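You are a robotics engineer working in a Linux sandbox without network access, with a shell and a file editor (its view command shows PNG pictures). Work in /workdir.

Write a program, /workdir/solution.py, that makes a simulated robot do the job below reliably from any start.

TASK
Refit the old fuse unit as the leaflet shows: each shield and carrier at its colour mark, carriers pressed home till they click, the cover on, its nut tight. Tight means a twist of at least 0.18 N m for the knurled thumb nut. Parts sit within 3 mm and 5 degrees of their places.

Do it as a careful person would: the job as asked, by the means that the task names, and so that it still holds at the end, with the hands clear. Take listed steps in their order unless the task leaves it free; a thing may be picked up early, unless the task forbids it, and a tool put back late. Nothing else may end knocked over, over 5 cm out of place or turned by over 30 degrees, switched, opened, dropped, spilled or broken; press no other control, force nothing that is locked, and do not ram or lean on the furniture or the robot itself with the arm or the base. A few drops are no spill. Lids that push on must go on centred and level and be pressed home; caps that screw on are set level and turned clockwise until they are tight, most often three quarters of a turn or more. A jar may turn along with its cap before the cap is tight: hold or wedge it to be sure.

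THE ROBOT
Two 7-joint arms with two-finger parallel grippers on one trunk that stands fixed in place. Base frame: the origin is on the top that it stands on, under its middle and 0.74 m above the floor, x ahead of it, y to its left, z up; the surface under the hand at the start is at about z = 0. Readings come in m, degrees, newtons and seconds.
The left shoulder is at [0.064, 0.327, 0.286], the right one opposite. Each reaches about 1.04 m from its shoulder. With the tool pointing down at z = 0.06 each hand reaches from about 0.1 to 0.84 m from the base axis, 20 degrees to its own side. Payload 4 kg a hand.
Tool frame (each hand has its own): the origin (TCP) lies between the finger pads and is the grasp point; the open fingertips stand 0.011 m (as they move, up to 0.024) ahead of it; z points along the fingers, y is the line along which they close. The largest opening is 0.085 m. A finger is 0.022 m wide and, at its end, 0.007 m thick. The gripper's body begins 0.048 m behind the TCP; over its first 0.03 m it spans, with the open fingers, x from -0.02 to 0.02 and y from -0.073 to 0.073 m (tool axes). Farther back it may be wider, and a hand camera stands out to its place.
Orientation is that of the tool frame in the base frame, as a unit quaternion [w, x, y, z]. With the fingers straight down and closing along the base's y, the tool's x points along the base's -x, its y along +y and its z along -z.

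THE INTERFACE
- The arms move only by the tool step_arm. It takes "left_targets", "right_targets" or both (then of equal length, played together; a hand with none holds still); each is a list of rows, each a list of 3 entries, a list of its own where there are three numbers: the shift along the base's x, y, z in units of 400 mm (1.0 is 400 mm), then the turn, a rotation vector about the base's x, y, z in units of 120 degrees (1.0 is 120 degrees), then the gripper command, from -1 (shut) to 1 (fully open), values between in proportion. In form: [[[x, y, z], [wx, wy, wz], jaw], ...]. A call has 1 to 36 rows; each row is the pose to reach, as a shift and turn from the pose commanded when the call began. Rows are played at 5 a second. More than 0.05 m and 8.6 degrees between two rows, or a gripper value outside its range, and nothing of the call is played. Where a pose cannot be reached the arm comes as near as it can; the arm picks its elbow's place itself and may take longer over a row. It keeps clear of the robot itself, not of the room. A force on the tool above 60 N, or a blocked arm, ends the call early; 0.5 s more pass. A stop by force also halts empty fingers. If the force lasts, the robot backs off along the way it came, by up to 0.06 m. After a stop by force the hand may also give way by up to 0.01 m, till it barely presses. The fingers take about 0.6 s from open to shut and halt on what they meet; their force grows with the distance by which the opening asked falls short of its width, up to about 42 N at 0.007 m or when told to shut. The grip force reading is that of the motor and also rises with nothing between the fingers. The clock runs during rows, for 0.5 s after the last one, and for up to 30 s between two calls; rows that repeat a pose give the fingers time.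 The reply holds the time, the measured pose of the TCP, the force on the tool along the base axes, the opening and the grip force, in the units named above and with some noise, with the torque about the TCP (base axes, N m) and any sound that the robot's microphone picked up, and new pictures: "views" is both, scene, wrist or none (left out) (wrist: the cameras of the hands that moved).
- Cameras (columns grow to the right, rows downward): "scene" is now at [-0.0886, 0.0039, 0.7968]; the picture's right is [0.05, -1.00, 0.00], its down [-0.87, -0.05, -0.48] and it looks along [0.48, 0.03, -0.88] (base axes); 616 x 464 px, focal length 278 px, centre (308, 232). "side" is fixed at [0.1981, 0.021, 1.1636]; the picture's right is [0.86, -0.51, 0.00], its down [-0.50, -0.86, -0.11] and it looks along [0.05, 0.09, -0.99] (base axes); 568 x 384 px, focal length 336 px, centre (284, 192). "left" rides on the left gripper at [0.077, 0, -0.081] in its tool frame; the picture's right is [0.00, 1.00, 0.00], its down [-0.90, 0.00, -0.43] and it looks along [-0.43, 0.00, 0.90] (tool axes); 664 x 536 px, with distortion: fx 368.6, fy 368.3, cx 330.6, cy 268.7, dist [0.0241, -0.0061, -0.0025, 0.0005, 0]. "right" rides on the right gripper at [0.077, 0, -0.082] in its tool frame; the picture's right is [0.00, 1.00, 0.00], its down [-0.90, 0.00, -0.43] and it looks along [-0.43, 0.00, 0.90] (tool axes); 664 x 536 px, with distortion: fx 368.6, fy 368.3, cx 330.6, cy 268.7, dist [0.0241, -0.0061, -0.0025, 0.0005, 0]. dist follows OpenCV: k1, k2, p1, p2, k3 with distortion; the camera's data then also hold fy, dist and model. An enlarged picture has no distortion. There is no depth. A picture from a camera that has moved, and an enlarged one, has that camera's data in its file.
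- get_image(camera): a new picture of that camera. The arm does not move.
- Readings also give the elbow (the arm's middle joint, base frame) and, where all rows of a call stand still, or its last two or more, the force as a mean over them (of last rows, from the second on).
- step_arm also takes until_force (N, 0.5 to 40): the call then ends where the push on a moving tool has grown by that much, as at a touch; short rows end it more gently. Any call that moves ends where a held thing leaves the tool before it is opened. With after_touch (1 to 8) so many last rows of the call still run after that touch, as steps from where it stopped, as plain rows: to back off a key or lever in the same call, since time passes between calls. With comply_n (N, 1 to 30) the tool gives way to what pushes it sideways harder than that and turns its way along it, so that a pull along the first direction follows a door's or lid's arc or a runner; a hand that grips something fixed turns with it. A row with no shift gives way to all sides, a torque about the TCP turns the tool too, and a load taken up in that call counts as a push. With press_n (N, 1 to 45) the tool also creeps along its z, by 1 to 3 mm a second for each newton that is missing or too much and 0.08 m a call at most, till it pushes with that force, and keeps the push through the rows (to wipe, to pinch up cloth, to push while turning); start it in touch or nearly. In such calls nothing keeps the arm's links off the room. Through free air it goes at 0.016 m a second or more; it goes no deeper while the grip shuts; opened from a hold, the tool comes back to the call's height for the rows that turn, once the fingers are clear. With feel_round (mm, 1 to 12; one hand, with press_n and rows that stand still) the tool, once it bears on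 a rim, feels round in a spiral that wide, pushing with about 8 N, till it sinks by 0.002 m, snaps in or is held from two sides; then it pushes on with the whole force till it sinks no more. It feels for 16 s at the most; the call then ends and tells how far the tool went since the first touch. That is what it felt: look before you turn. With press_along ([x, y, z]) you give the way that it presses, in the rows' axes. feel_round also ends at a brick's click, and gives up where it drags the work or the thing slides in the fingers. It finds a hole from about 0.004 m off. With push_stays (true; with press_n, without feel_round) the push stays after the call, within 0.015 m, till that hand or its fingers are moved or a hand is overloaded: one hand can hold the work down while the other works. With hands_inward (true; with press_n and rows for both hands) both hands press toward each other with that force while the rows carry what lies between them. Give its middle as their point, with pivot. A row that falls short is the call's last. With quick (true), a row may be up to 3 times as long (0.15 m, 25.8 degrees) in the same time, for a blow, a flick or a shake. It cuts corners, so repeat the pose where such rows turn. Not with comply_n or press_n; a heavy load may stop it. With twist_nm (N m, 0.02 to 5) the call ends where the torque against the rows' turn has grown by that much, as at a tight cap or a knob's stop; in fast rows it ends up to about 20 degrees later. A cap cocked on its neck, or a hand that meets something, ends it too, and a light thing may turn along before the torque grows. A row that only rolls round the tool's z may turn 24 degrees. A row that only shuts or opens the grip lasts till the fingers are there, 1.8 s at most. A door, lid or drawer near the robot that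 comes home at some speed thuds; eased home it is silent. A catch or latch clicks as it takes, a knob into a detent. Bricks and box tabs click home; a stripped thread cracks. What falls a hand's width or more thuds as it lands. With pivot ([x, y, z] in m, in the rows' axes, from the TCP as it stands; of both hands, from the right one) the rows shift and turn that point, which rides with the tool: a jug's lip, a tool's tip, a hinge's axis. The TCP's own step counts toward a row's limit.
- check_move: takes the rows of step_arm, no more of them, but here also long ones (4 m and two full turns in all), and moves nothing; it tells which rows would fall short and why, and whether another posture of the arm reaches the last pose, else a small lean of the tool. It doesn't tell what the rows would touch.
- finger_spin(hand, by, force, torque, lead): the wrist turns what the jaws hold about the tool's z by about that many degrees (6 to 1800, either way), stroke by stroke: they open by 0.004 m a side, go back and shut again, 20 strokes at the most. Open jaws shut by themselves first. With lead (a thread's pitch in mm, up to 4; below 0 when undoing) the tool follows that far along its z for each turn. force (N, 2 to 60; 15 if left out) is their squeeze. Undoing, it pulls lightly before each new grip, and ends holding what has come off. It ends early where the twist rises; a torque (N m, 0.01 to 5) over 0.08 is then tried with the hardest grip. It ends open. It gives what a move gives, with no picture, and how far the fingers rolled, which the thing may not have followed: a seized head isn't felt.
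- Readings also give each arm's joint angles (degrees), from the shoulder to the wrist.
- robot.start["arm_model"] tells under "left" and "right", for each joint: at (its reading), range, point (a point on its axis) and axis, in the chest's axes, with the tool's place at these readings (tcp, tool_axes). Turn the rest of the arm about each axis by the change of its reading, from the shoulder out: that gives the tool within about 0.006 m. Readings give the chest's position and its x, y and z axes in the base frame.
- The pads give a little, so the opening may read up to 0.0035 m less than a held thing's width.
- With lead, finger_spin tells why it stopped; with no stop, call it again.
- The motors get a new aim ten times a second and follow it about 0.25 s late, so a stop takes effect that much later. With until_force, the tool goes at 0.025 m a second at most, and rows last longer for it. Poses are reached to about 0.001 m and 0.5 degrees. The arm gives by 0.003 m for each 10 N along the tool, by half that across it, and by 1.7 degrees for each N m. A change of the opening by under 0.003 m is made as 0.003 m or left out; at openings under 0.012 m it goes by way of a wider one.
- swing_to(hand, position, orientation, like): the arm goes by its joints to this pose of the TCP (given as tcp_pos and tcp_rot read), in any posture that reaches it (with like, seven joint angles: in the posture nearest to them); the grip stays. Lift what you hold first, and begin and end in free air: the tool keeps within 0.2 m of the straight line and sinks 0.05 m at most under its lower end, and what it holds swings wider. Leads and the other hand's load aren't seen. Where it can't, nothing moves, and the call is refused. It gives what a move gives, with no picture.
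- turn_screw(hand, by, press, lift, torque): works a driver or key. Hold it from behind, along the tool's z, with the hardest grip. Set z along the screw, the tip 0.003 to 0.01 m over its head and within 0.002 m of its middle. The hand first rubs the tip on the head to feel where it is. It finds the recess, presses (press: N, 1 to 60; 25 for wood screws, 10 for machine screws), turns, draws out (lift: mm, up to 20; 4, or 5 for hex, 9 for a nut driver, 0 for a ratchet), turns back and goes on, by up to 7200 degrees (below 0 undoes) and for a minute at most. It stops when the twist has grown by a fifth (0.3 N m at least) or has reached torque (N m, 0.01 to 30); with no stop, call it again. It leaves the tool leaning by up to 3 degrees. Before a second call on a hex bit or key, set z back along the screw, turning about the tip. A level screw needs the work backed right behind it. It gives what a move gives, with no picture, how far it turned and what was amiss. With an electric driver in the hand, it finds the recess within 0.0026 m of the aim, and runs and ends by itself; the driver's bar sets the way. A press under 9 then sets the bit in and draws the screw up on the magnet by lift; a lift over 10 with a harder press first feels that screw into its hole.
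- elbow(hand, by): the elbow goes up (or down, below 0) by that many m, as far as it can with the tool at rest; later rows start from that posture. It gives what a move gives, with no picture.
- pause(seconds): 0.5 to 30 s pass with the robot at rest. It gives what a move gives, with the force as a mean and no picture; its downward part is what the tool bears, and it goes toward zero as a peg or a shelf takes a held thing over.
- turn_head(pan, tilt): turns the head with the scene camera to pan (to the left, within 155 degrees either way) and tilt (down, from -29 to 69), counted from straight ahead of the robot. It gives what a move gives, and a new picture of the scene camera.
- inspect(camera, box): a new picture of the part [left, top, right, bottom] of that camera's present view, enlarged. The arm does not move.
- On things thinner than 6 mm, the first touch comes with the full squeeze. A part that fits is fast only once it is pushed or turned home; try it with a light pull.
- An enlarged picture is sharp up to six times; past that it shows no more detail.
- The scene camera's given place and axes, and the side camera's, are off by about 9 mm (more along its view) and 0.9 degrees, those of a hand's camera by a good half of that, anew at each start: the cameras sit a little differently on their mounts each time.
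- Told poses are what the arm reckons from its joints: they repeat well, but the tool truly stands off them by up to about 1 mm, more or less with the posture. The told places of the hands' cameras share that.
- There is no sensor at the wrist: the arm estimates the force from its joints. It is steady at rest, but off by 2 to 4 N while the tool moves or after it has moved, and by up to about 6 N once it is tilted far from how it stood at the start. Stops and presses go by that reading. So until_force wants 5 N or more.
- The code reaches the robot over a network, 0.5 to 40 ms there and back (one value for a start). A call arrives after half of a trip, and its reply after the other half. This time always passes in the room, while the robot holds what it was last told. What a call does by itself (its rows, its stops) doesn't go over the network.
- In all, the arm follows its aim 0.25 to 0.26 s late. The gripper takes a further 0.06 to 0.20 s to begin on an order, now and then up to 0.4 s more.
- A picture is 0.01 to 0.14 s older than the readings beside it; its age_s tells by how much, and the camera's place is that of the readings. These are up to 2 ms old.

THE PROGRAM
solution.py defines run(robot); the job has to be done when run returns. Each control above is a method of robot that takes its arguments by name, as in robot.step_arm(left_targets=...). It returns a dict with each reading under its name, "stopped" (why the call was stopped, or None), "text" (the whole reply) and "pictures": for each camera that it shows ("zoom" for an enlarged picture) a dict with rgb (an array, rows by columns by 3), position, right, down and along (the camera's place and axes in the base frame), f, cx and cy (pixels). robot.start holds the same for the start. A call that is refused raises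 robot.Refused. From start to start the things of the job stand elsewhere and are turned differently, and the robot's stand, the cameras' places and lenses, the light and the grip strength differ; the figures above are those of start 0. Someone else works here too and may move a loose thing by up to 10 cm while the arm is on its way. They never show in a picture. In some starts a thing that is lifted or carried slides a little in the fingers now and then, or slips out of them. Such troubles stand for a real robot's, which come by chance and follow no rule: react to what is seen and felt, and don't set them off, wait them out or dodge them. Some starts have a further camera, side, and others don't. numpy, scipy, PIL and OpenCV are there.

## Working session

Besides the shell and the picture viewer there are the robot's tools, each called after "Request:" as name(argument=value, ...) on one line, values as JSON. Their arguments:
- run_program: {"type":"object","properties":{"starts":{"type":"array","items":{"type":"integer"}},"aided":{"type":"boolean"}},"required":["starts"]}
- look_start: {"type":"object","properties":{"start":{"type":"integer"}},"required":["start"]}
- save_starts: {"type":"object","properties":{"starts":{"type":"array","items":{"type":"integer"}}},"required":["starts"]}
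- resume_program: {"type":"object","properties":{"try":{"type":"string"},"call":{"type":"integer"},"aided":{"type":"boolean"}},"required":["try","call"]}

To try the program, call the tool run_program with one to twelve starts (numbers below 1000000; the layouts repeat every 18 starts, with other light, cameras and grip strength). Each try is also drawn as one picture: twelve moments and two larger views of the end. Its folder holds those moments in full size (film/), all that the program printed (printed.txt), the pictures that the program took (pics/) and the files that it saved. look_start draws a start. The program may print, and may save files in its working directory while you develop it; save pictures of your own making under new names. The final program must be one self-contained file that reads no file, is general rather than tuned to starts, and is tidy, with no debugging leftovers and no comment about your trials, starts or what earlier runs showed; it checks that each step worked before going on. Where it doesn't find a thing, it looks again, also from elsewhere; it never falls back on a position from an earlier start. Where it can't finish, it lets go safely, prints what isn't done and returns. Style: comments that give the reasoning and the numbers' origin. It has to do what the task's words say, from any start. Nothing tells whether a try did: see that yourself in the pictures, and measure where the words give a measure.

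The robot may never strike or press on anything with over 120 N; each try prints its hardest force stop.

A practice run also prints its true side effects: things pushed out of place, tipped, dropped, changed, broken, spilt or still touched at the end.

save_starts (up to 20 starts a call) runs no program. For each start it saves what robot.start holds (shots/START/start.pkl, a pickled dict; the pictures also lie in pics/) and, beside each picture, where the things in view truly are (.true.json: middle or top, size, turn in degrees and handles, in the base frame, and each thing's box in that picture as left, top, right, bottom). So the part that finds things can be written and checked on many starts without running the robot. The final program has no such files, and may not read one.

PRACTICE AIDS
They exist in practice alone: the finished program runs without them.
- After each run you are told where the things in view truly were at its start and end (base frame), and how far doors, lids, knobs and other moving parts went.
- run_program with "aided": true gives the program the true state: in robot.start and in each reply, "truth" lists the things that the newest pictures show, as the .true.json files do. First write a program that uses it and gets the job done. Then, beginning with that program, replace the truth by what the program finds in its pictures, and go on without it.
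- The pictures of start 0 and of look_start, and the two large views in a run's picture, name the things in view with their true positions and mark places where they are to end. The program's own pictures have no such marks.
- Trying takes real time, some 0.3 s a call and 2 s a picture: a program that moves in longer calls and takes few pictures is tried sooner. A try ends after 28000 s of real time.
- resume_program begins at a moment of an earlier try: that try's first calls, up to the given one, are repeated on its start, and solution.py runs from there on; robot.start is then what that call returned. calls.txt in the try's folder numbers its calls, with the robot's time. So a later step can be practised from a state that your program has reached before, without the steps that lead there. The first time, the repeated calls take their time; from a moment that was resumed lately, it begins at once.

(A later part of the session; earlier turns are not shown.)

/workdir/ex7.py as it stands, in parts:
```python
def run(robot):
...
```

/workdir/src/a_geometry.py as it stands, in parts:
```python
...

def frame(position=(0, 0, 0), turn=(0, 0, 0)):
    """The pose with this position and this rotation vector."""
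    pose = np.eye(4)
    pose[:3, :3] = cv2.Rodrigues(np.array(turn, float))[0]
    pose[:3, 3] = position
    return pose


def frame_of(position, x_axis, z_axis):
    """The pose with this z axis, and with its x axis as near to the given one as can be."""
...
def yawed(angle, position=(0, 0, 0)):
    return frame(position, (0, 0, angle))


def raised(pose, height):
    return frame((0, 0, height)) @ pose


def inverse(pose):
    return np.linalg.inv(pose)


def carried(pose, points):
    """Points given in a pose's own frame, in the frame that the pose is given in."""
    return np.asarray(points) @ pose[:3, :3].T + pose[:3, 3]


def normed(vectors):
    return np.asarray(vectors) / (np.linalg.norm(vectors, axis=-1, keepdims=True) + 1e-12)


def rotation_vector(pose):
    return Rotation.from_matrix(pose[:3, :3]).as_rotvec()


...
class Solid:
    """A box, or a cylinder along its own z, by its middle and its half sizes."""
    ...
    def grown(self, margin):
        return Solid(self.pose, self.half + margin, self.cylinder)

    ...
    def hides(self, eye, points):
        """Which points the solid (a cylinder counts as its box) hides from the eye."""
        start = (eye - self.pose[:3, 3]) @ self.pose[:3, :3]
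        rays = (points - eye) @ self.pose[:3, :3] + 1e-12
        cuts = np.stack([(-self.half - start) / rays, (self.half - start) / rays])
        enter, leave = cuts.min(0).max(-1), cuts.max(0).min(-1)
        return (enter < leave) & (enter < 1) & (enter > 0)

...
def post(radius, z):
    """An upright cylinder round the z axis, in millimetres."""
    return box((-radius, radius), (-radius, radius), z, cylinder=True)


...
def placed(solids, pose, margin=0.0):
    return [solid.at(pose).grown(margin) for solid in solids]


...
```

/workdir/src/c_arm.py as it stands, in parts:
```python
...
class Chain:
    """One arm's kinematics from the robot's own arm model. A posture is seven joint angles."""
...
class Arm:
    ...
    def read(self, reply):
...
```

```bash
cd /workdir && cat > src/b_models.py <<'E'


# ---------------------------------------------------------------------------- shapes
# Sizes are in millimetres and were measured in calibrated pictures and by touch.

# A point on an edge: its direction, the normals of the two faces that meet there, the way
# to its darker side if that is known, and whether it shows even when both faces are in view.
EDGE = np.dtype([("point", float, 3), ("along", float, 3), ("faces", float, (2, 3)),
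                 ("dark", float, 3), ("crease", bool)])


def edge(start, end, faces, dark=(0, 0, 0), crease=True):
    """Points along one edge, clear of its corners; long edges get them more thinly."""
    length = np.linalg.norm(end - start)
    count = max(1, round(2.5 * math.sqrt(length / MM)) - 3)
    shares = np.arange(1, count + 1)[:, None] / (count + 1)
    points = np.zeros(count, EDGE)
    points["point"], points["along"] = start + shares * (end - start), (end - start) / length
    points["faces"], points["dark"], points["crease"] = faces, dark, crease
    return points


def solid_edges(solid):
    low, high = np.split(solid.corners, 2)
    axis = solid.pose[:3, 2]
    sides = normed(np.cross(np.roll(low, -1, 0) - low, axis))
    return np.concatenate([points for i in range(len(low)) for points in (
        edge(low[i - 1], low[i], (sides[i - 1], -axis)), edge(high[i - 1], high[i], (sides[i - 1], axis)),
        edge(low[i], high[i], (sides[i - 1], sides[i]), crease=not solid.cylinder))])


def patch_edges(solid, face=1):
    """The rim of a hole or of a printed patch on a solid's top (1) or bottom (-1): dark inside."""
    rim = np.split(solid.corners, 2)[face > 0]
    axis = solid.pose[:3, 2]
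    return np.concatenate([edge(start, end, (face * axis,) * 2, normed(np.cross(axis, end - start)))
                           for start, end in zip(np.roll(rim, 1, 0), rim)])


# The ways in which a box can lie.
FLAT, OVER = frame(), frame(turn=(0, math.pi, 0))
ON_SIDE, ON_END = frame(turn=(0, math.pi / 2, 0)), frame(turn=(math.pi / 2, 0, 0))


@dataclass(eq=False)
class Kind:
    """A kind of loose thing. Its z is up when it is fitted, and it is gripped along its y."""
    name: str
    solids: list                 # its body first, round the origin
    rests: tuple = (FLAT,)       # the ways in which it can lie
    holes: list = field(default_factory=list)
    reversible: bool = False     # the same when turned over
    grip_depth: float = 0.0      # how far the fingertips go below the body's middle
    seat_height: float = 0.0     # of the body's middle over the unit's face, when fitted

    @cached_property
    def edges(self):
        return np.concatenate([solid_edges(solid) for solid in self.solids]
                              + [patch_edges(hole, face) for hole in self.holes for face in (1, -1)])

    @cached_property
    def corners(self):
        return np.vstack([solid.corners for solid in self.solids])

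    @property
    def half(self):
        return self.solids[0].half

    def lowest(self, pose):
        return carried(pose, self.corners)[:, 2].min()

    def resting(self, turn, x, y, level):
        """The pose of such a thing when it stands turned like this on a surface at this level."""
        pose = frame((x, y, 0))
        pose[:3, :3] = turn[:3, :3]
        return raised(pose, level - self.lowest(pose))


BLADE_SPOTS = (-15, 15)
SHIELD = Kind("shield", [box((-13, 13), (-26, 26), (-6, 6))], (FLAT, ON_SIDE, ON_END),
              [box((-5.5, 5.5), (y - 1.9, y + 1.9), (-6, 6)) for y in BLADE_SPOTS], reversible=True,
              grip_depth=1.3 * MM, seat_height=2 * MM)    # its pocket is 4 mm deep
CARRIER = Kind("carrier", [box((-11, 11), (-24, 24), (-13, 13))]
               + [box((-5, 5), (y - 1.3, y + 1.3), (-31, -13)) for y in BLADE_SPOTS],
               (FLAT, ON_SIDE, OVER, ON_END), grip_depth=6 * MM, seat_height=21 * MM)
COVER = Kind("cover", [box((-135, 135), (-37, 37), (-21.5, 21.5))]
             + [box((x - 25, x + 25), (-7, 7), (21.5, 36.5)) for x in (-67, 67)],
             holes=[post(3.5, (18, 21.5))], grip_depth=0.0, seat_height=21.5 * MM)
NUT = Kind("nut", [post(13, (-7.5, 7.5))], (FLAT, ON_END), [post(3, (-7.5, 7.5))], reversible=True,
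           grip_depth=4 * MM, seat_height=50.5 * MM)
HOLDER = Kind("holder", [box((-75, 75), (-70, 70), (-11, 11))])


@dataclass(eq=False)
class Thing:
    """A loose thing as it was last seen."""
    kind: Kind
    colour: str
    pose: np.ndarray
    match: float = 0.0           # how well the picture bore it out, from 0 to 1
    grain: float = 0.0           # the size of a pixel on it
    seated: bool = False

    def __str__(self):
        return f"{self.colour} {self.kind.name}".strip()

    @property
    def place(self):
        return self.pose[:3, 3]

    def solids(self, margin=0.0):
        return placed(self.kind.solids, self.pose, margin)


# The unit. Its frame stands on its face at the foot of the stud, x toward the main switch.
FACE_HEIGHT = 42 * MM
WAYS = (-108, -66, -24, 24, 66, 108)
CASE = box((-154, 204.5), (-61.5, 47.5), (-30, 0))
BOARD = box((-172, 222), (-77, 63), (-42, -30))
SWITCH = box((155, 195), (-30, 30), (0, 12))
LEVER = box((164, 186), (-24, 0), (12, 28))
STUD = post(2.75, (0, 51))
RIBS = [box((-132, 132), (side * 37.5, side * 41), (0, 3)) for side in (-1, 1)]
MARKS = [box((x - 18, x + 18), (-52, -42), (0, 0)) for x in WAYS]
POCKETS = [box((x - 13.3, x + 13.3), (-26.3, 26.3), (-4, 0)) for x in WAYS]
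SLOTS = [box((x - 6, x + 6), (y - 2.25, y + 2.25), (-4, -4)) for x in WAYS for y in BLADE_SPOTS]
UNIT_SOLIDS = [CASE, BOARD, SWITCH, LEVER, STUD, *RIBS]
UNIT_EDGES = np.concatenate([patch_edges(patch) for patch in MARKS + POCKETS + SLOTS])

# The leaflet is a tent, 420 wide, 193 deep and 265 high. Its frame stands on the middle of
# its front foot, x away from the robot; three boxes hold it, as steps of its slope.
LEAFLET_HALF_WIDTH = 210
LEAFLET_SOLIDS = [box((front, 200), (-LEAFLET_HALF_WIDTH, LEAFLET_HALF_WIDTH), (0, top))
                  for front, top in ((0, 45), (20, 90), (40, 135), (60, 180), (80, 270))]

# The robot's own mast: foot, ball joint, bracket, pole and head.
MAST = [post(51, (0, 36)), post(36, (36, 90)), box((-130, 74), (-24, 24), (82, 108)),
        rod((0.02, 0, 0.1), (-0.13, 0, 0.75), 0.025), box((-200, -30), (-90, 90), (720, 880))]
TABLE = box((-100, 800), (-1300, 1300), (-100, 0))
WALL = box((720, 900), (-1500, 1500), (0, 1500))
E
cat > src/d_sight.py <<'E'


# ---------------------------------------------------------------------------- pictures

UNKNOWN, TEAL, PALE, CREAM, WOOD, BROWN, RED, YELLOW, GREEN, BLUE = range(10)
HUES = {RED: "red", YELLOW: "yellow", GREEN: "green", BLUE: "blue"}


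def camera_pose(picture):
    """The told pose of a camera: x to the picture's right, y down it, z along the view."""
    return frame_of(picture["position"], picture["right"], picture["along"])


class View:
    """A picture without lens distortion, and the pose that it was taken from."""

    def __init__(self, picture, correction=None):
        self.lens = np.array([[picture["f"], 0, picture["cx"]],
                              [0, picture.get("fy", picture["f"]), picture["cy"]], [0, 0, 1]], float)
        self.image = np.asarray(picture["rgb"], np.float32)
        self.size = self.image.shape[1::-1]
        if picture.get("dist") is not None:
            maps = cv2.initUndistortRectifyMap(self.lens, np.array(picture["dist"], float), None,
                                               self.lens, self.size, cv2.CV_32FC1)
            self.image = cv2.remap(self.image, *maps, cv2.INTER_CUBIC, borderMode=cv2.BORDER_REPLICATE)
        self.told = camera_pose(picture)
        self.pose = self.told if correction is None else self.told @ correction

    @property
    def eye(self):
        return self.pose[:3, 3]

    def project(self, local):
        """Pixels of points given in the camera's frame."""
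        return (local / np.maximum(local[..., 2:], 1 * MM)) @ self.lens[:2].T

    def pixels(self, points):
        return self.project((points - self.eye) @ self.pose[:3, :3])

    def inside(self, pixels, border=0):
        return ((pixels >= border) & (pixels <= np.subtract(self.size, 1 + border))).all(-1)

    def ground(self, pixel, height):
        """Where a pixel's ray passes a height."""
        ray = self.pose[:3, :3] @ np.linalg.solve(self.lens, [*pixel, 1])
        return self.eye + ray * (height - self.eye[2]) / min(ray[2], -0.01)

    def grain(self, point):
        """The size of a pixel at a point."""
        return max((point - self.eye) @ self.pose[:3, 2], 0.02) / self.lens[0, 0]

    def sample(self, layer, points, outside=0):
        """A layer of the picture's size, read where these points show."""
        pixels = self.pixels(points)
        column, row = np.moveaxis(np.clip(np.rint(pixels), 0, np.subtract(self.size, 1)).astype(int), -1, 0)
        return np.where(self.inside(pixels), layer[row, column], outside)

    def hull(self, corners):
        """The outline of a convex body in the picture, cut off 15 mm before the lens."""
        local = (corners - self.eye) @ self.pose[:3, :3]
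        front, back = local[local[:, 2] > 15 * MM], local[local[:, 2] <= 15 * MM]
        if not len(front):
            return np.zeros((0, 2), np.float32)
        spans = back[None] - front[:, None]
        cuts = front[:, None] + spans * (15 * MM - front[:, None, 2:]) / spans[..., 2:]
        return cv2.convexHull(self.project(np.vstack([front, *cuts])).astype(np.float32))[:, 0]

    def silhouette(self, solids):
        mask = np.zeros(self.size[::-1], np.uint8)
        for solid in solids:
            fill(mask, self.hull(solid.corners), 1)
        return mask > 0

    @cached_property
    def tints(self):
        """Log ratios red/green and blue/green, and log brightness, each less the table's own.

        The table is the largest teal patch. Measuring against it takes out the camera's colour
        cast and exposure; what is colourless then reads about 0.24 in the first ratio.
        """
        red, green, blue = np.log(np.maximum(cv2.GaussianBlur(self.image, (0, 0), 0.7), 0) + 4).transpose(2, 0, 1)
        tints = np.dstack([red - green, blue - green, green])
        teal = tints[(np.abs(tints[..., 0] + 0.3) < 0.18) & (np.abs(tints[..., 1]) < 0.16) & (green > 4.2)]
        return tints - (np.median(teal, 0) if len(teal) > 2000 else np.float32([-0.24, 0, 5.2]))

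    @cached_property
    def classes(self):
        """Each pixel's colour class. The limits lie midway between the things' measured tints."""
        red, blue, light = self.tints.transpose(2, 0, 1)
        strength = np.hypot(red - 0.24, blue)
        hue = np.degrees(np.arctan2(-blue, red - 0.24))
        warm = (strength > 0.33) & (hue > -25)
        return np.select([
            light + np.maximum(np.maximum(red - 0.24, blue), 0) < -1.75,
            (blue > 0.25) & (red < 0), (blue < -0.2) & (red < 0.05),
            warm & (hue < 22), warm & (hue < 70) & (light < -0.85), warm & (hue < 70), warm & (hue < 120),
            (red > 0.12) & (blue < -0.1), red > 0.12, np.abs(blue) < 0.25,
        ], [UNKNOWN, BLUE, GREEN, RED, BROWN, WOOD, YELLOW, CREAM, PALE, TEAL], UNKNOWN).astype(np.uint8)


def fill(canvas, outline, value):
    if len(outline):
        cv2.fillConvexPoly(canvas, np.rint(outline * 8).astype(np.int32), value, shift=3)
E
cat > dv.py <<'E'
# offline helpers
import pickle,json,glob,numpy as np,cv2,subprocess,time,sys
subprocess.run(['python3','-c',"import glob;open('/workdir/prog.py','w').write(''.join(open(f).read() for f in sorted(glob.glob('/workdir/src/*.py'))))"])
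from prog import *
np.set_printoptions(precision=2,suppress=True,linewidth=200)
def load(p): return pickle.load(open(p,'rb'))
def shot(s): return load(f'/workdir/shots/{s}/start.pkl')
PAL=np.array([(0,0,0),(90,140,140),(255,255,255),(255,200,255),(230,150,70),(90,50,20),(255,0,0),(255,255,0),(0,200,0),(0,0,255)],np.uint8)
def bgr(v): return np.clip(v.image,0,255).astype(np.uint8)[:,:,::-1].copy()
def cls(c): return PAL[c][:,:,::-1].copy()
def sheet(ims,cols,out='v/a.png',sc=1):
    H=max(i.shape[0] for i in ims); W=max(i.shape[1] for i in ims)
    T=np.zeros((H*((len(ims)+cols-1)//cols),W*cols,3),np.uint8)
    for k,i in enumerate(ims): T[k//cols*H:k//cols*H+i.shape[0],k%cols*W:k%cols*W+i.shape[1]]=i
    if sc!=1: T=cv2.resize(T,None,fx=sc,fy=sc,interpolation=cv2.INTER_AREA if sc<1 else cv2.INTER_CUBIC)
    cv2.imwrite(out,T)
def truth(s):
    th={}
    for f in sorted(glob.glob(f'/workdir/shots/{s%18}/pics/*.true.json')+glob.glob(f'/workdir/shots/{s%18+18}/pics/*.true.json')):
        for t in json.load(open(f))['things']: th.setdefault((t['name'],tuple(np.round(t['centre'],3))),t)
    return list(th.values())
E
cat > t1.py <<'E'
from dv import *
ims=[]
for s,c in [(1,'scene'),(22,'scene'),(7,'scene'),(3,'right'),(20,'left'),(27,'right'),(11,'left'),(33,'right')]:
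    v=View(shot(s)['pictures'][c]); ims+= [bgr(v),cls(v.classes)]
sheet(ims,4,sc=0.72)
for s in (0,5,9): print(len(truth(s)))
E
python3 t1.py
```

```text
20
17
16
```

View /workdir/v/a.png

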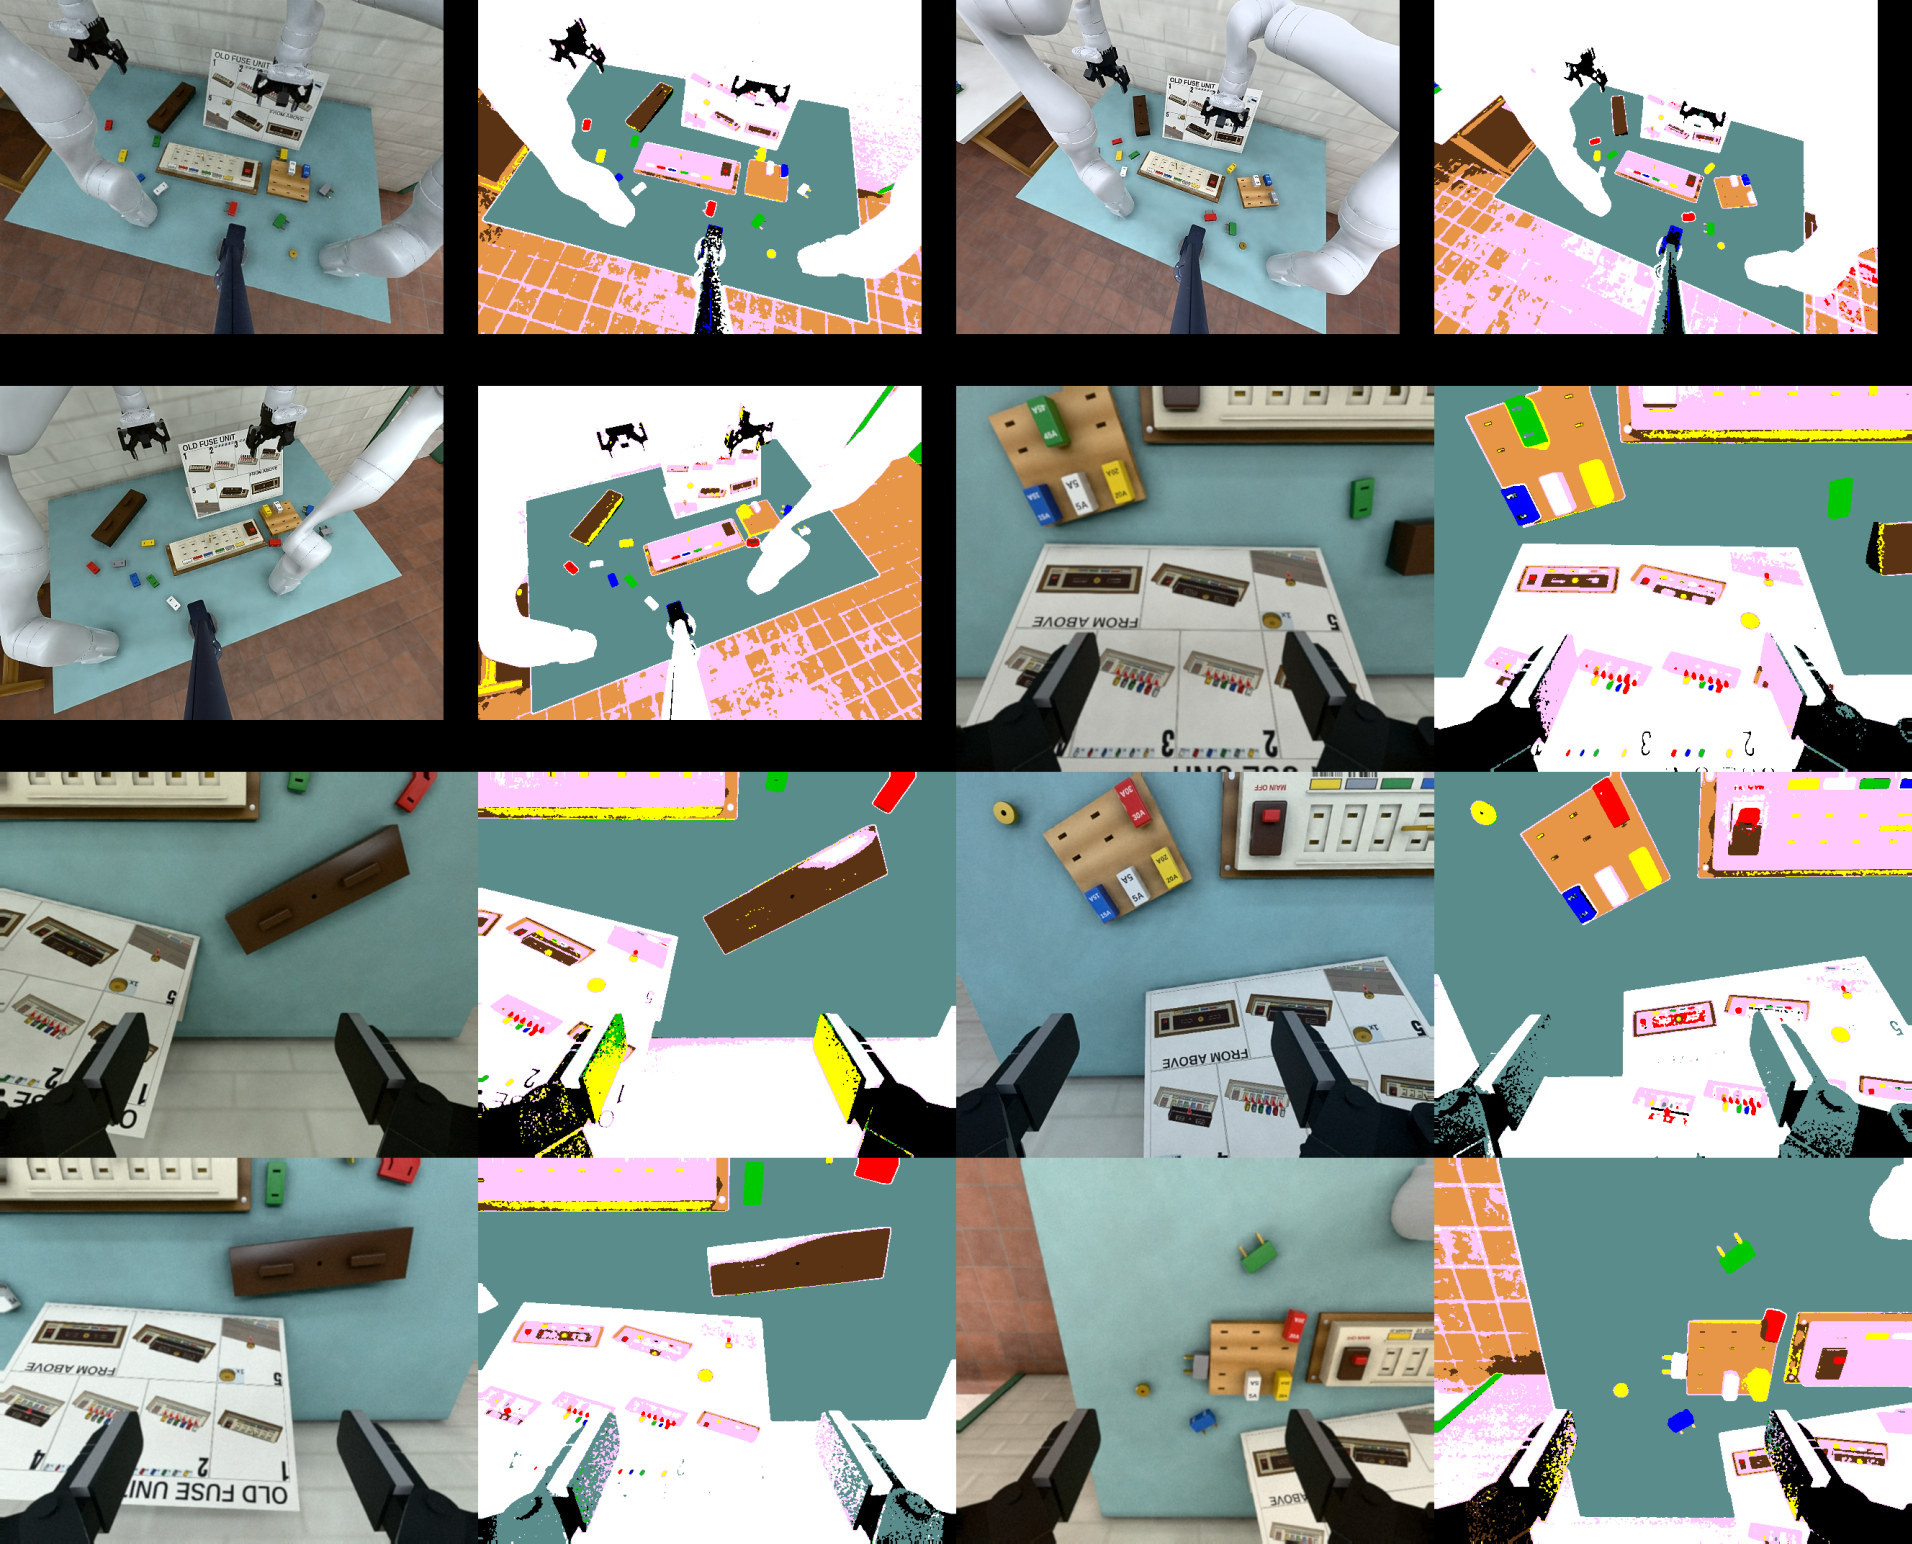

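```bash
cd /workdir && cat >> dv.py <<'E'
def truth(s):
    th={}
    for f in sorted(glob.glob(f'/workdir/shots/{s}/pics/*.true.json')):
        for t in json.load(open(f))['things']: th.setdefault((t['name'],tuple(np.round(t['centre'],3))),t)
    return list(th.values())
E
python3 -c "
from dv import *
for s in range(18):
    A=truth(s);B=truth(s+18); out=[]
    for b in B:
        d,a=min(((np.linalg.norm(np.subtract(a['centre'],b['centre'])),i) for i,a in enumerate(A) if a['name']==b['name']),default=(9,0))
        if d>0.004 or abs(A[a]['yaw']-b['yaw'])>3: out.append((b['name'][-7:],b['centre'],b['yaw'],b['tilt'],round(d,3)))
    print(s,len(A),len(B),out)
"
```

```text
0 16 16 []
1 16 16 []
2 16 16 []
3 16 16 []
4 16 16 []
5 16 16 []
6 15 15 []
7 14 16 [('carrier', [0.149, -0.416, 0.011], -135.0, 90, np.float64(0.083)), ('umb nut', [0.27, -0.682, 0.008], -5.0, 0, 9)]
8 15 15 []
9 16 16 []
10 16 16 []
11 16 16 []
12 16 16 []
13 16 16 []
14 16 16 []
15 16 16 []
16 16 16 []
17 16 16 []
```

```bash
cd /workdir && cat > src/d_sight.py <<'E'


# ---------------------------------------------------------------------------- pictures

UNKNOWN, TEAL, PALE, CREAM, WOOD, BROWN, RED, YELLOW, GREEN, BLUE = range(10)
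HUES = {RED: "red", YELLOW: "yellow", GREEN: "green", BLUE: "blue"}


def camera_pose(picture):
    """The told pose of a camera: x to the picture's right, y down it, z along the view."""
    return frame_of(picture["position"], picture["right"], picture["along"])


def fill(canvas, outline, value):
    if len(outline):
        cv2.fillConvexPoly(canvas, np.rint(outline * 8).astype(np.int32), value, shift=3)


@dataclass(eq=False)
class Camera:
    """A pinhole camera."""
    pose: np.ndarray
    lens: np.ndarray
    size: tuple

    @property
    def eye(self):
        return self.pose[:3, 3]

    def project(self, local):
        """Pixels of points given in the camera's frame."""
        return (local / np.maximum(local[..., 2:], 1 * MM)) @ self.lens[:2].T

    def pixels(self, points):
        return self.project((points - self.eye) @ self.pose[:3, :3])

    def inside(self, pixels, border=0):
        return ((pixels >= border) & (pixels <= np.subtract(self.size, 1 + border))).all(-1)

    def ground(self, pixel, height):
        """Where a pixel's ray passes a height."""
        ray = self.pose[:3, :3] @ np.linalg.solve(self.lens, [*pixel, 1])
        return self.eye + ray * (height - self.eye[2]) / min(ray[2], -0.01)

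    def grain(self, point):
        """The size of a pixel at a point."""
        return max((point - self.eye) @ self.pose[:3, 2], 0.02) / self.lens[0, 0]

    def sample(self, layer, points):
        """A layer of the picture's size, read where these points show; zero out of view."""
        pixels = self.pixels(points)
        nearest = np.clip(np.rint(pixels), 0, np.subtract(self.size, 1)).astype(int)
        return layer[nearest[..., 1], nearest[..., 0]] * self.inside(pixels)

    def hull(self, corners):
        """The outline of a convex body in the picture, cut off 15 mm before the lens."""
        local = (corners - self.eye) @ self.pose[:3, :3]
        ahead = local[:, 2] > 15 * MM
        if not ahead.any():
            return np.zeros((0, 2), np.float32)
        if not ahead.all():
            front = local[ahead, None]
            spans = local[~ahead] - front
            local = np.vstack([local[ahead], *(front + spans * (15 * MM - front[..., 2:]) / spans[..., 2:])])
        return cv2.convexHull(self.project(local).astype(np.float32))[:, 0]

    def silhouette(self, solids):
        mask = np.zeros(self.size[::-1], np.uint8)
        for solid in solids:
            fill(mask, self.hull(solid.corners), 1)
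        return mask > 0

    def top_view(self, layer, middle, half_width, grain):
        """A camera at the same eye that looks straight down on a square, and the layer as it sees it.

        In its picture a thing keeps its shape when it is shifted on the table, so one drawing
        of the thing can be slid over the picture.
        """
        size = 2 * round(half_width / grain)
        focal = (self.eye[2] - middle[2]) / grain
        camera = Camera(frame_of(self.eye, (1, 0, 0), -UP), np.diag([focal, focal, 1.0]), (size, size))
        camera.lens[:2, 2] = size / 2 - camera.pixels(middle)
        warp = self.lens @ self.pose[:3, :3].T @ camera.pose[:3, :3] @ inverse(camera.lens)
        return camera, cv2.warpPerspective(layer, warp, camera.size,
                                           flags=cv2.INTER_NEAREST | cv2.WARP_INVERSE_MAP)


class View(Camera):
    """A picture without lens distortion, and the camera that took it."""

    def __init__(self, picture, correction=None):
        lens = np.array([[picture["f"], 0, picture["cx"]],
                         [0, picture.get("fy", picture["f"]), picture["cy"]], [0, 0, 1]], float)
        self.image = np.asarray(picture["rgb"], np.float32)
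        self.told = camera_pose(picture)
        super().__init__(self.told if correction is None else self.told @ correction,
                         lens, self.image.shape[1::-1])
        if picture.get("dist") is not None:
            maps = cv2.initUndistortRectifyMap(lens, np.array(picture["dist"], float), None,
                                               lens, self.size, cv2.CV_32FC1)
            self.image = cv2.remap(self.image, *maps, cv2.INTER_CUBIC, borderMode=cv2.BORDER_REPLICATE)

    @cached_property
    def tints(self):
        """Log ratios red/green and blue/green, and log brightness, each less the table's own.

        The table is the one large teal surface. Measuring against it takes out the camera's
        colour cast and exposure; what is colourless then reads about 0.24 in the first ratio.
        """
        smooth = np.maximum(cv2.GaussianBlur(self.image, (0, 0), 0.7), 0)
        red, green, blue = np.log(smooth + 4).transpose(2, 0, 1)
        tints = np.dstack([red - green, blue - green, green])
        teal = tints[(np.abs(tints[..., 0] + 0.3) < 0.18) & (np.abs(tints[..., 1]) < 0.16) & (green > 4.2)]
        return tints - (np.median(teal, 0) if len(teal) > 2000 else np.float32([-0.24, 0, 5.2]))

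    @cached_property
    def classes(self):
        """Each pixel's colour class. The limits lie midway between the things' measured tints."""
        red, blue, light = self.tints.transpose(2, 0, 1)
        strength = np.hypot(red - 0.24, blue)
        hue = np.degrees(np.arctan2(-blue, red - 0.24))
        warm = (strength > 0.36) & (hue > -25) & (hue < 120)
        rules = [(UNKNOWN, light + np.maximum(np.maximum(red - 0.24, blue), 0) < -1.5),
                 (BLUE, (blue > 0.25) & (red < 0)), (GREEN, (blue < -0.2) & (red < 0.05)),
                 (RED, warm & (hue < 22)), (BROWN, warm & (light < -0.9)),
                 (YELLOW, warm & (hue > 72) & (strength > 0.5)), (WOOD, warm),
                 (CREAM, (red > 0.12) & (blue < -0.1)), (PALE, red > 0.12), (TEAL, np.abs(blue) < 0.25)]
        return np.select([rule for _, rule in rules], [name for name, _ in rules], UNKNOWN).astype(np.uint8)


def slide(camera, evidence, patches):
    """Slide a drawing over the evidence in a top view: the best score, and its shift in pixels.

    The drawing is made of solids, each painted over the last with its weights for the layers
    of the evidence.
    """
    outlines = [camera.hull(solid.corners) for solid, _ in patches]
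    corner = np.floor(np.vstack(outlines).min(0))
    width, height = np.ceil(np.vstack(outlines).max(0) - corner).astype(int) + 1
    if max(width, height) > min(camera.size):
        return -np.inf, np.zeros(2)
    drawing = np.zeros((height, width, evidence.shape[2]), np.float32)
    for outline, (_, weights) in zip(outlines, patches):
        fill(drawing, outline - corner, weights)
    _, score, _, spot = cv2.minMaxLoc(cv2.matchTemplate(evidence, drawing, cv2.TM_CCORR))
    return score, spot - corner


def best_pose(camera, evidence, patches, poses):
    """Slide a drawing in each of these poses: the best score, and the pose that it was slid to."""
    slides = [(*slide(camera, evidence, [(solid.at(pose), weights) for solid, weights in patches]), pose)
              for pose in poses]
    score, shift, pose = max(slides, key=lambda found: found[0])
    place = pose[:3, 3]
    return score, frame(camera.ground(camera.pixels(place) + shift, place[2]) - place) @ pose


def layers(classes, *tables):
    """Layers of evidence: for each table, the worth that it gives to each pixel's class."""
    return np.dstack([np.float32([table.get(name, 0) for name in range(BLUE + 1)])[classes]
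                      for table in tables])


def find_edges(view, edges, pose, reach, screens):
    """Look for a model's edges within `reach` pixels across where they should show.

    Gives the model points, the directions of the search, how far along those directions the
    edges lie in the picture, and how plain each is, from 0 to 1.
    """
    rays = normed(carried(inverse(pose), view.eye) - edges["point"])
    facing = np.einsum("nfi,ni->nf", edges["faces"], rays)
    # A crease beside a face seen nearly edge-on would be mistaken for the outline next to it.
    seen = (facing.max(1) > 0) & ((facing.min(1) <= 0) | (edges["crease"] & (facing.min(1) > 0.3)))
    points = carried(pose, edges["point"])
    seen &= view.inside(view.pixels(points), reach + 3)
    for solid in screens:
        seen &= ~solid.hides(view.eye, points)
    edges, points = edges[seen], points[seen]
    if not len(edges):
        return points, np.zeros((0, 2)), np.zeros(0), np.zeros(0)
    pixels = view.pixels(points)
    along, dark = (view.pixels(points + edges[key] @ pose[:3, :3].T * MM) - pixels for key in ("along", "dark"))
    along = normed(along)
    across = along[:, ::-1] * [1, -1]
    steps = np.arange(-2 * reach - 3, 2 * reach + 4) / 2
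    lines = pixels[:, None] + across[:, None] * steps[:, None]
    profile = sum(cv2.remap(view.image, (lines + side * along[:, None]).astype(np.float32), None,
                            cv2.INTER_LINEAR) for side in (-1.2, 0, 1.2)) / 3
    change = profile[:, 4:] - profile[:, :-4]
    brighter = change.mean(2)
    # A change of colour counts for more than one of brightness, which a shadow also gives.
    strength = np.linalg.norm(2 * (change - brighter[..., None]) + brighter[..., None], axis=2)
    strength *= brighter * (dark * across).sum(1)[:, None] <= 0
    before, middle, after, steps = strength[:, :-2], strength[:, 1:-1], strength[:, 2:], steps[3:-3]
    peaks = middle * (middle >= before) * (middle > after)
    pick = np.arange(len(edges)), np.argmax(np.sqrt(peaks) * np.exp(-(steps / reach) ** 2), 1)
    fine = (before - after)[pick] / np.minimum((before + after - 2 * middle)[pick], -1e-3) / 4
    found = (pixels * across).sum(1) + steps[pick[1]] + np.clip(fine, -0.5, 0.5)
    # Grain alone gives peaks of up to about 8 grey levels.
    return edges["point"], across, found, np.clip((peaks[pick] - 8) / 25, 0, 1)


def fit_edges(views, edges, arrange, spread, reaches, screens):
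    """Find the values with which a model's edges lie best on those in the views.

    arrange(values) gives the model's pose in each view; the values are expected within about
    `spread` of zero. screens(index, pose) gives the solids that may hide edges in a view.
    Also gives the share of the edges that were found where the result puts them.
    """
    spread = np.asarray(spread, float)
    values = np.zeros(len(spread))
    for reach in reaches:
        sightings = [find_edges(view, edges, pose, reach, screens(index, pose))
                     for index, (view, pose) in enumerate(zip(views, arrange(values)))]
        plain = np.concatenate([sighting[3] for sighting in sightings])

        def misses(trial):
            return np.concatenate([(view.pixels(carried(pose, points)) * across).sum(1) - found
                                   for view, pose, (points, across, found, _)
                                   in zip(views, arrange(trial), sightings)])

        miss = misses(values)
        slopes = np.column_stack([(misses(values + step) - miss) / 0.01 for step in np.diag(spread * 0.01)])
        change = np.zeros(len(spread))
        for tolerance in (reach / 2, reach / 3, reach / 4):
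            # Points on one edge err together, so each counts as if good to 1 pixel only.
            weights = plain / (1 + ((miss + slopes @ change) / tolerance) ** 2)
            change = -np.linalg.solve(slopes.T * weights @ slopes + np.eye(len(spread)),
                                      slopes.T * weights @ miss + values / spread)
        values = values + change * spread
    hits = np.minimum(2 * plain, 1) * (np.abs(misses(values)) < 1.2)
    return values, hits.sum() / max(len(hits), 20)


def nudged(pose, values):
    """A pose shifted along, and turned about, the axes of the frame that it is given in."""
    return frame(pose[:3, 3] + values[:3], values[3:6]) @ frame(-pose[:3, 3]) @ pose


def spread_of(shift, turn):
    return np.append(np.multiply(shift, MM), np.multiply(turn, DEG))
E
cat > src/e_find.py <<'E'


# ---------------------------------------------------------------------------- finding things

def sight_unit(view, near=None):
    """The unit's rough pose: a cream face with a dark switch at one end, and the table round it."""
    middle = np.array([0.3, 0, FACE_HEIGHT]) if near is None else near[:3, 3]
    camera, classes = view.top_view(view.classes, middle, *((0.7, 5 * MM) if near is None else (0.33, 2 * MM)))
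    coloured = dict.fromkeys(HUES, 1)
    evidence = layers(classes, {CREAM: 1, PALE: 0.2, TEAL: -1}, {BROWN: 1, RED: 1, CREAM: -1, TEAL: -1}, coloured)
    face = Solid(frame((*CASE.pose[:2, 3], 0)), CASE.half * [1, 1, 0])
    patches = [(face.grown(np.array([0.04, 0.04, 0])), (-0.3, 0, 0)), (face, (1, 0, 0)), (SWITCH, (0, 2, 0))]
    patches += [(mark, (0, 0, 3)) for mark in MARKS]
    poses = ([yawed(yaw * DEG, middle) for yaw in range(0, 360, 3)] if near is None
             else [near @ yawed(yaw * DEG) for yaw in np.arange(-4, 4.5, 1)])
    score, pose = best_pose(camera, evidence, patches, poses)
    return pose if score * camera.grain(middle) ** 2 > 0.012 else None    # a third of the face's area


def sight_leaflet(view, classes):
    """The leaflet's pose, by its foot: a white band with the table before it and at both ends."""
    middle = np.array([0.5, 0, 0])
    camera, classes = view.top_view(classes, middle, 0.75, 4 * MM)
    evidence = layers(classes, {TEAL: -1, PALE: 1, CREAM: 0.5})
    width = LEAFLET_HALF_WIDTH
    patches = [(box((-30, 20), (-width - 30, width + 30), (0, 0)), -1), (box((0, 30), (-width, width), (0, 0)), 1)]
    score, pose = best_pose(camera, evidence, patches, [yawed(yaw * DEG, middle) for yaw in range(-40, 41, 2)])
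    return pose if score * camera.grain(middle) ** 2 > 0.012 else None    # 0.029 with all of it in view
E
cat > t2.py <<'E'
from dv import *
U={}
for s in range(36):
    d=shot(s); v=View(d['pictures']['scene']); t=time.time()
    u=sight_unit(v); t1=time.time()-t
    c=v.classes.copy()
    ar=[Chain(d,h) for h in ('left','right')]
    sol=MAST+[x for a,h in zip(ar,('left','right')) for x in a.foot+a.solids(np.radians(d[h+'_joint angles']),.085)]
    c[v.silhouette(sol+[WALL]+placed(UNIT_SOLIDS,u,.01))&(c!=TEAL)]=UNKNOWN
    l=sight_leaflet(v,c)
    T=[t for t in truth(s) if 'leaf' in t['name']][0]
    lc=carried(l,[.0965,0,0]) if l is not None else np.zeros(3)
    print(s,u[:3,3]*1000,round(rotation_vector(u)[2]/DEG),'leaf err',(lc-T['centre'])[:2]*1000,None if l is None else round(rotation_vector(l)[2]/DEG-T['yaw']-90),round(t1,2),round(time.time()-t,2))
E
python3 t2.py
```

```text
0 [300.  80.  42.] -90 leaf err [15.56  7.57] 0 0.77 0.83
1 [290. 185.  42.] -90 leaf err [ 4.26 14.27] 0 0.76 0.8
2 [ 285. -135.   42.] -90 leaf err [-6.24 -8.6 ] -1 0.77 0.82
3 [285.  65.  42.] -90 leaf err [-281.5  151. ] 1 0.76 0.81
4 [290. 185.  42.] -90 leaf err [ 2.56 13.43] 0 0.77 0.82
5 [ 295. -230.   42.] -90 leaf err [11.44 -8.37] -1 0.76 0.81
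6 [300. -25.  42.] -90 leaf err [-269.56  -49.37] -1 0.77 0.82
7 [ 290. -115.   42.] -90 leaf err [-1.56  7.63] -2 0.74 0.79
8 [295. 185.  42.] -90 leaf err [ 2.44 11.63] 0 0.75 0.8
9 [290. 290.  42.] -90 leaf err [11.56 19.43] -1 0.74 0.79
10 [ 290. -120.   42.] -90 leaf err [0.97 5.09] 1 0.75 0.79
11 [ 305. -220.   42.] -90 leaf err [21.97  1.91] -2 0.79 0.84
12 [ 300. -135.   42.] -90 leaf err [ 18.56 -13.57] 0 0.8 0.85
13 [ 270. -115.   42.] -90 leaf err [-200.56  129.37] 6 0.81 0.86
14 [290. 185.  42.] -90 leaf err [8.03 4.76] -1 0.79 0.84
15 [ 300. -230.   42.] -90 leaf err [ 19.39 -13.94] 0 0.79 0.84
16 [290. -20.  42.] -90 leaf err [-244.5   68. ] 0 0.8 0.85
17 [295.  75.  42.] -90 leaf err [  9.44 -10.63] 2 0.8 0.85
18 [300.  70.  42.] -90 leaf err [19.56 -3.43] 0 0.8 0.84
19 [300. 185.  42.] -90 leaf err [16.26 10.27] 0 0.8 0.85
20 [ 300. -130.   42.] -90 leaf err [289.44 441.37] 17 0.8 0.84
21 [290.  80.  42.] -90 leaf err [-277.5  163. ] 1 0.8 0.85
22 [275. 170.  42.] -90 leaf err [-17.03 -13.91] -2 0.79 0.84
23 [ 290. -220.   42.] -90 leaf err [11.44 -4.37] -1 0.79 0.84
24 [290. -45.  42.] -90 leaf err [-273.56  -69.37] -1 0.81 0.87
25 [ 290. -125.   42.] -90 leaf err [ 6.44 -0.37] -2 0.81 0.85
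26 [305. 155.  42.] -90 leaf err [ 22.44 -16.37] 0 0.79 0.84
27 [290. 270.  42.] -90 leaf err [-0.97 -1.24] 1 0.78 0.83
28 [ 290. -120.   42.] -90 leaf err [4.97 5.09] 1 0.78 0.83
29 [ 300. -230.   42.] -90 leaf err [14.26  1.27] 0 0.78 0.83
30 [ 295. -125.   42.] -90 leaf err [10.56 -1.57] 0 0.77 0.82
31 [ 280. -110.   42.] -90 leaf err [-188.56  133.37] 6 0.76 0.81
32 [285. 165.  42.] -90 leaf err [ -3.97 -15.24] -1 0.76 0.81
33 [ 305. -220.   42.] -90 leaf err [22.39  2.06] 0 0.78 0.83
34 [280. -10.  42.] -90 leaf err [-256.5   80. ] 0 0.79 0.84
35 [300.  80.  42.] -90 leaf err [ 9.44 -2.63] 2 0.77 0.82
```

```bash
cd /workdir && python3 - <<'E'
s=open('src/e_find.py').read()
s=s.replace("(0, 0)), -1), (box((0, 30), (-width, width), (0, 0)), 1)]","(0, 0)), -0.4), (box((0, 30), (-width, width), (0, 0)), 1)]")
s=s.replace("> 0.012 else None    # 0.029 with all of it in view","> 0.008 else None    # 0.019 with all of it in view")
s+='''

def own_screens(kind, pose):
    """A thing's own boxes, a little shrunk, as they hide its far edges."""
    return [solid.at(pose).grown(-0.4 * MM) for solid in kind.solids if not solid.cylinder]


def fit_thing(views, kind, pose, spread, screens=()):
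    """Refine a thing's pose by its edges: the pose, and the share of the edges that fit."""
    first = int(np.clip(4 * MM / views[0].grain(pose[:3, 3]), 4, 10))
    values, share = fit_edges(views, kind.edges, lambda values: [nudged(pose, values)] * len(views), spread,
                              (first, first, 3, 3), lambda _, at: [*own_screens(kind, at), *screens])
    return nudged(pose, values), share


def coverage(view, evidence, solids):
    """The mean evidence within the solids' outline where there is any, and the share where there is."""
    within = evidence[view.silhouette([solid.grown(-view.grain(solid.pose[:3, 3])) for solid in solids])]
    whole = cv2.contourArea(view.hull(solids[0].corners))
    known = np.count_nonzero(within)
    return within.sum() / max(known, 1), min(known / max(0.8 * whole, 1), 1)


def blobs(mask):
    """The patches of a mask, without the thin fringes that mixed colours leave along edges."""
    mask = cv2.morphologyEx(mask.astype(np.uint8), cv2.MORPH_OPEN, np.ones((4, 4), np.uint8))
    count, labels, stats, middles = cv2.connectedComponentsWithStats(mask)
    return [(stats[index, cv2.CC_STAT_AREA], middles[index], max(stats[index, 2:4]))
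            for index in np.argsort(-stats[:, cv2.CC_STAT_AREA]) if index]


def sight_large(view, classes, kind, known):
    """The cover or the holder, if enough of it shows. Its last known pose is tried first."""
    own, likely = (BROWN, {PALE: 0.2, CREAM: 0.2, WOOD: 0.2}) if kind is COVER else (WOOD, {BROWN: 0.2})
    table = {TEAL: -1, own: 1, **likely}
    evidence = layers(classes, table)[..., 0]
    height = kind.half[2]
    starts = [] if known is None else [known.pose]
    for area, middle, _ in blobs(classes == own)[:2]:
        place = view.ground(middle, height)
        if area * view.grain(place) ** 2 > 0.004:
            camera, seen = view.top_view(classes, place, 0.27, 2.5 * MM)
            patches = [(kind.solids[0].grown(8 * MM), -0.5), (kind.solids[0], 1)]
            pose = best_pose(camera, layers(seen, table), patches,
                             [yawed(yaw * DEG, place) for yaw in range(0, 180, 5)])[1]
            starts.append(best_pose(camera, layers(seen, table), patches,
                                    [pose @ yawed(yaw * DEG) for yaw in range(-3, 4)])[1])
    for start in starts:
        pose, share = fit_thing([view], kind, start, spread_of((5, 5, 0.5), (0.1, 0.1, 3)))
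        filled, shown = coverage(view, evidence, placed(kind.solids, pose))
        if filled > 0.6 and share > 0.35 and shown > (0.15 if known and start is known.pose else 0.5):
            return Thing(kind, "", pose, share * shown, view.grain(pose[:3, 3]))
    return None


def explain_blob(view, classes, hue, middle, extent, levels, lies):
    """The part, lying in one of these ways, that best accounts for a patch of colour."""
    own = (PALE, CREAM) if hue == PALE else (hue,)
    body = {TEAL: -1, WOOD: -1, CREAM: -1, **dict.fromkeys(own, 1)}
    blade = {TEAL: -0.5, YELLOW: 1, WOOD: 0.5, BROWN: 0.5}
    centre = view.ground(middle, 20 * MM)
    camera, seen = view.top_view(classes, centre, extent * view.grain(centre) / 2 + 45 * MM, 1.5 * MM)
    evidence = layers(seen, body, blade)
    guesses = []
    for kind, rest in lies:
        # A ring round the body counts against more of the same colour. The drawing gains half
        # a pixel all round, so the body is drawn that much smaller.
        patches = [(kind.solids[0].grown(3 * MM), (-0.5, 0)), *((solid, (0, 1)) for solid in kind.solids[1:]),
                   (kind.solids[0].grown(-0.6 * MM), (1, 0))]
        lopsided = kind is CARRIER and rest in (ON_SIDE, ON_END)
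        yaws = [0] if kind is NUT and rest is FLAT else range(0, 360 if lopsided else 180, 12)
        for level in levels(kind, rest, middle):
            place = view.ground(middle, kind.resting(rest, 0, 0, level)[2, 3])
            poses = [kind.resting(yawed(yaw * DEG) @ rest, *place[:2], level) for yaw in yaws]
            guesses.append((*best_pose(camera, evidence, patches, poses), kind))
    found = []
    evidence = layers(classes, body)[..., 0]
    for score, pose, kind in sorted(guesses, key=lambda guess: -guess[0])[:4]:
        pose, share = fit_thing([view], kind, pose, spread_of((3, 3, 0.3), (0.3, 0.3, 8)))
        solid = kind.solids[0].at(pose)
        filled, shown = coverage(view, evidence, [solid])
        lead = score / max(guess[0] for guess in guesses)
        if filled > 0.6 and shown > 0.5 and score > 0:
            found.append(Thing(kind, HUES.get(hue), pose, share * filled * lead * min(shown / 0.9, 1),
                               view.grain(pose[:3, 3])))
    return max(found, key=lambda thing: thing.match, default=None)


def shade_of(view, thing):
    """The log brightness of a part's upper face over that of the table round it."""
    solid = thing.kind.solids[0].at(thing.pose)
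    corners = solid.grown(-2 * MM).corners
    top = np.zeros(view.size[::-1], np.uint8)
    fill(top, view.hull(corners[np.argsort(corners[:, 2])[len(corners) // 2:]]), 1)
    table = view.silhouette([solid.grown(45 * MM)]) & (view.classes == TEAL)
    light = view.tints[..., 2]
    return (np.percentile(light[top > 0], 70) if top.any() else 0) - (np.percentile(light[table], 70) if table.any() else 0)


def sight_parts(view, classes, levels):
    """The shields, carriers and nut in a view. What is found is wiped out of `classes`."""
    things = []
    # Yellow comes last, when the brass blades of the other carriers have been wiped out.
    for hue in (RED, GREEN, BLUE, PALE, YELLOW):
        kinds = (SHIELD, CARRIER, NUT) if hue == YELLOW else (SHIELD, CARRIER)
        lies = [(kind, rest) for kind in kinds for rest in kind.rests]
        usual = [(kind, rest) for kind, rest in lies if rest is FLAT or (kind is CARRIER and rest is ON_SIDE)]
        # Two parts of one class may run together in one patch, hence the second pass.
        for _ in range(2):
            count = len(things)
            for area, middle, extent in blobs(classes == hue):
                grain = view.grain(view.ground(middle, 20 * MM))
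                if not (300 * MM * MM < area * grain ** 2 and extent * grain < 0.17):
                    continue
                thing = explain_blob(view, classes, hue, middle, extent, levels, usual)
                if thing is None or thing.match < 0.6:
                    thing = explain_blob(view, classes, hue, middle, extent, levels, lies)
                if thing is not None and thing.match > 0.3:
                    if hue == PALE:
                        thing.colour = "white" if shade_of(view, thing) > 0.2 else "grey"
                    thing.colour = "" if thing.kind is NUT else thing.colour
                    classes[view.silhouette(thing.solids(2.5 * MM))] = UNKNOWN
                    things.append(thing)
            if len(things) == count:
                break
    return things
'''
s=s.replace("lopsided = kind is CARRIER and rest in (ON_SIDE, ON_END)","lopsided = kind is CARRIER and (rest is ON_SIDE or rest is ON_END)")
open('src/e_find.py','w').write(s)
E
python3 t2.py | awk '{print $1,$6,$7,$8,$9,$10,$11,$12}' | tr '\n' ';'
```

```text
0 leaf err [-564. -55.] None 0.78 0.83;1 leaf err [-564. -15.] None 0.78 0.82;2 -90 leaf err [-579. 274.] None 0.77;3 leaf err [-594. 103.] None 0.78 0.83;4 leaf err [-589. -128.] None 0.82 0.86;5 -90 leaf err [-625. 223.] None 0.78;6 leaf err [-598. -2.] None 0.77 0.82;7 -90 leaf err [-538. 323.] None 0.78;8 leaf err [-630. -121.] None 0.77 0.82;9 leaf err [-616. -146.] None 0.79 0.84;10 -90 leaf err [-603. 199.] None 0.79;11 -90 leaf err [-610. 204.] None 0.78;12 -90 leaf err [-577. 229.] None 0.81;13 -90 leaf err [-501. 270.] None 0.79;14 leaf err [-599. -60.] None 0.8 0.85;15 -90 leaf err [-535. 338.] None 0.78;16 leaf err [-565. 112.] None 0.77 0.82;17 leaf err [-575. 78.] None 0.8 0.85;18 leaf err [-564. -54.]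 None 0.78 0.83;19 leaf err [-564. -15.] None 0.79 0.83;20 -90 leaf err [-579. 274.] None 0.78;21 leaf err [-594. 103.] None 0.79 0.83;22 leaf err [-589. -128.] None 0.78 0.82;23 -90 leaf err [-625. 223.] None 0.78;24 leaf err [-598. -2.] None 0.78 0.83;25 -90 leaf err [-538. 323.] None 0.76;26 leaf err [-630. -121.] None 0.79 0.84;27 leaf err [-616. -146.] None 0.8 0.85;28 -90 leaf err [-603. 199.] None 0.8;29 -90 leaf err [-610. 204.] None 0.81;30 -90 leaf err [-577. 229.] None 0.81;31 -90 leaf err [-501. 270.] None 0.8;32 leaf err [-599. -60.] None 0.79 0.84;33 -90 leaf err [-536. 338.] None 0.79;34 leaf err [-565. 112.] None 0.77 0.82;35 leaf err [-575. 78.] None 0.77 0.82;
```

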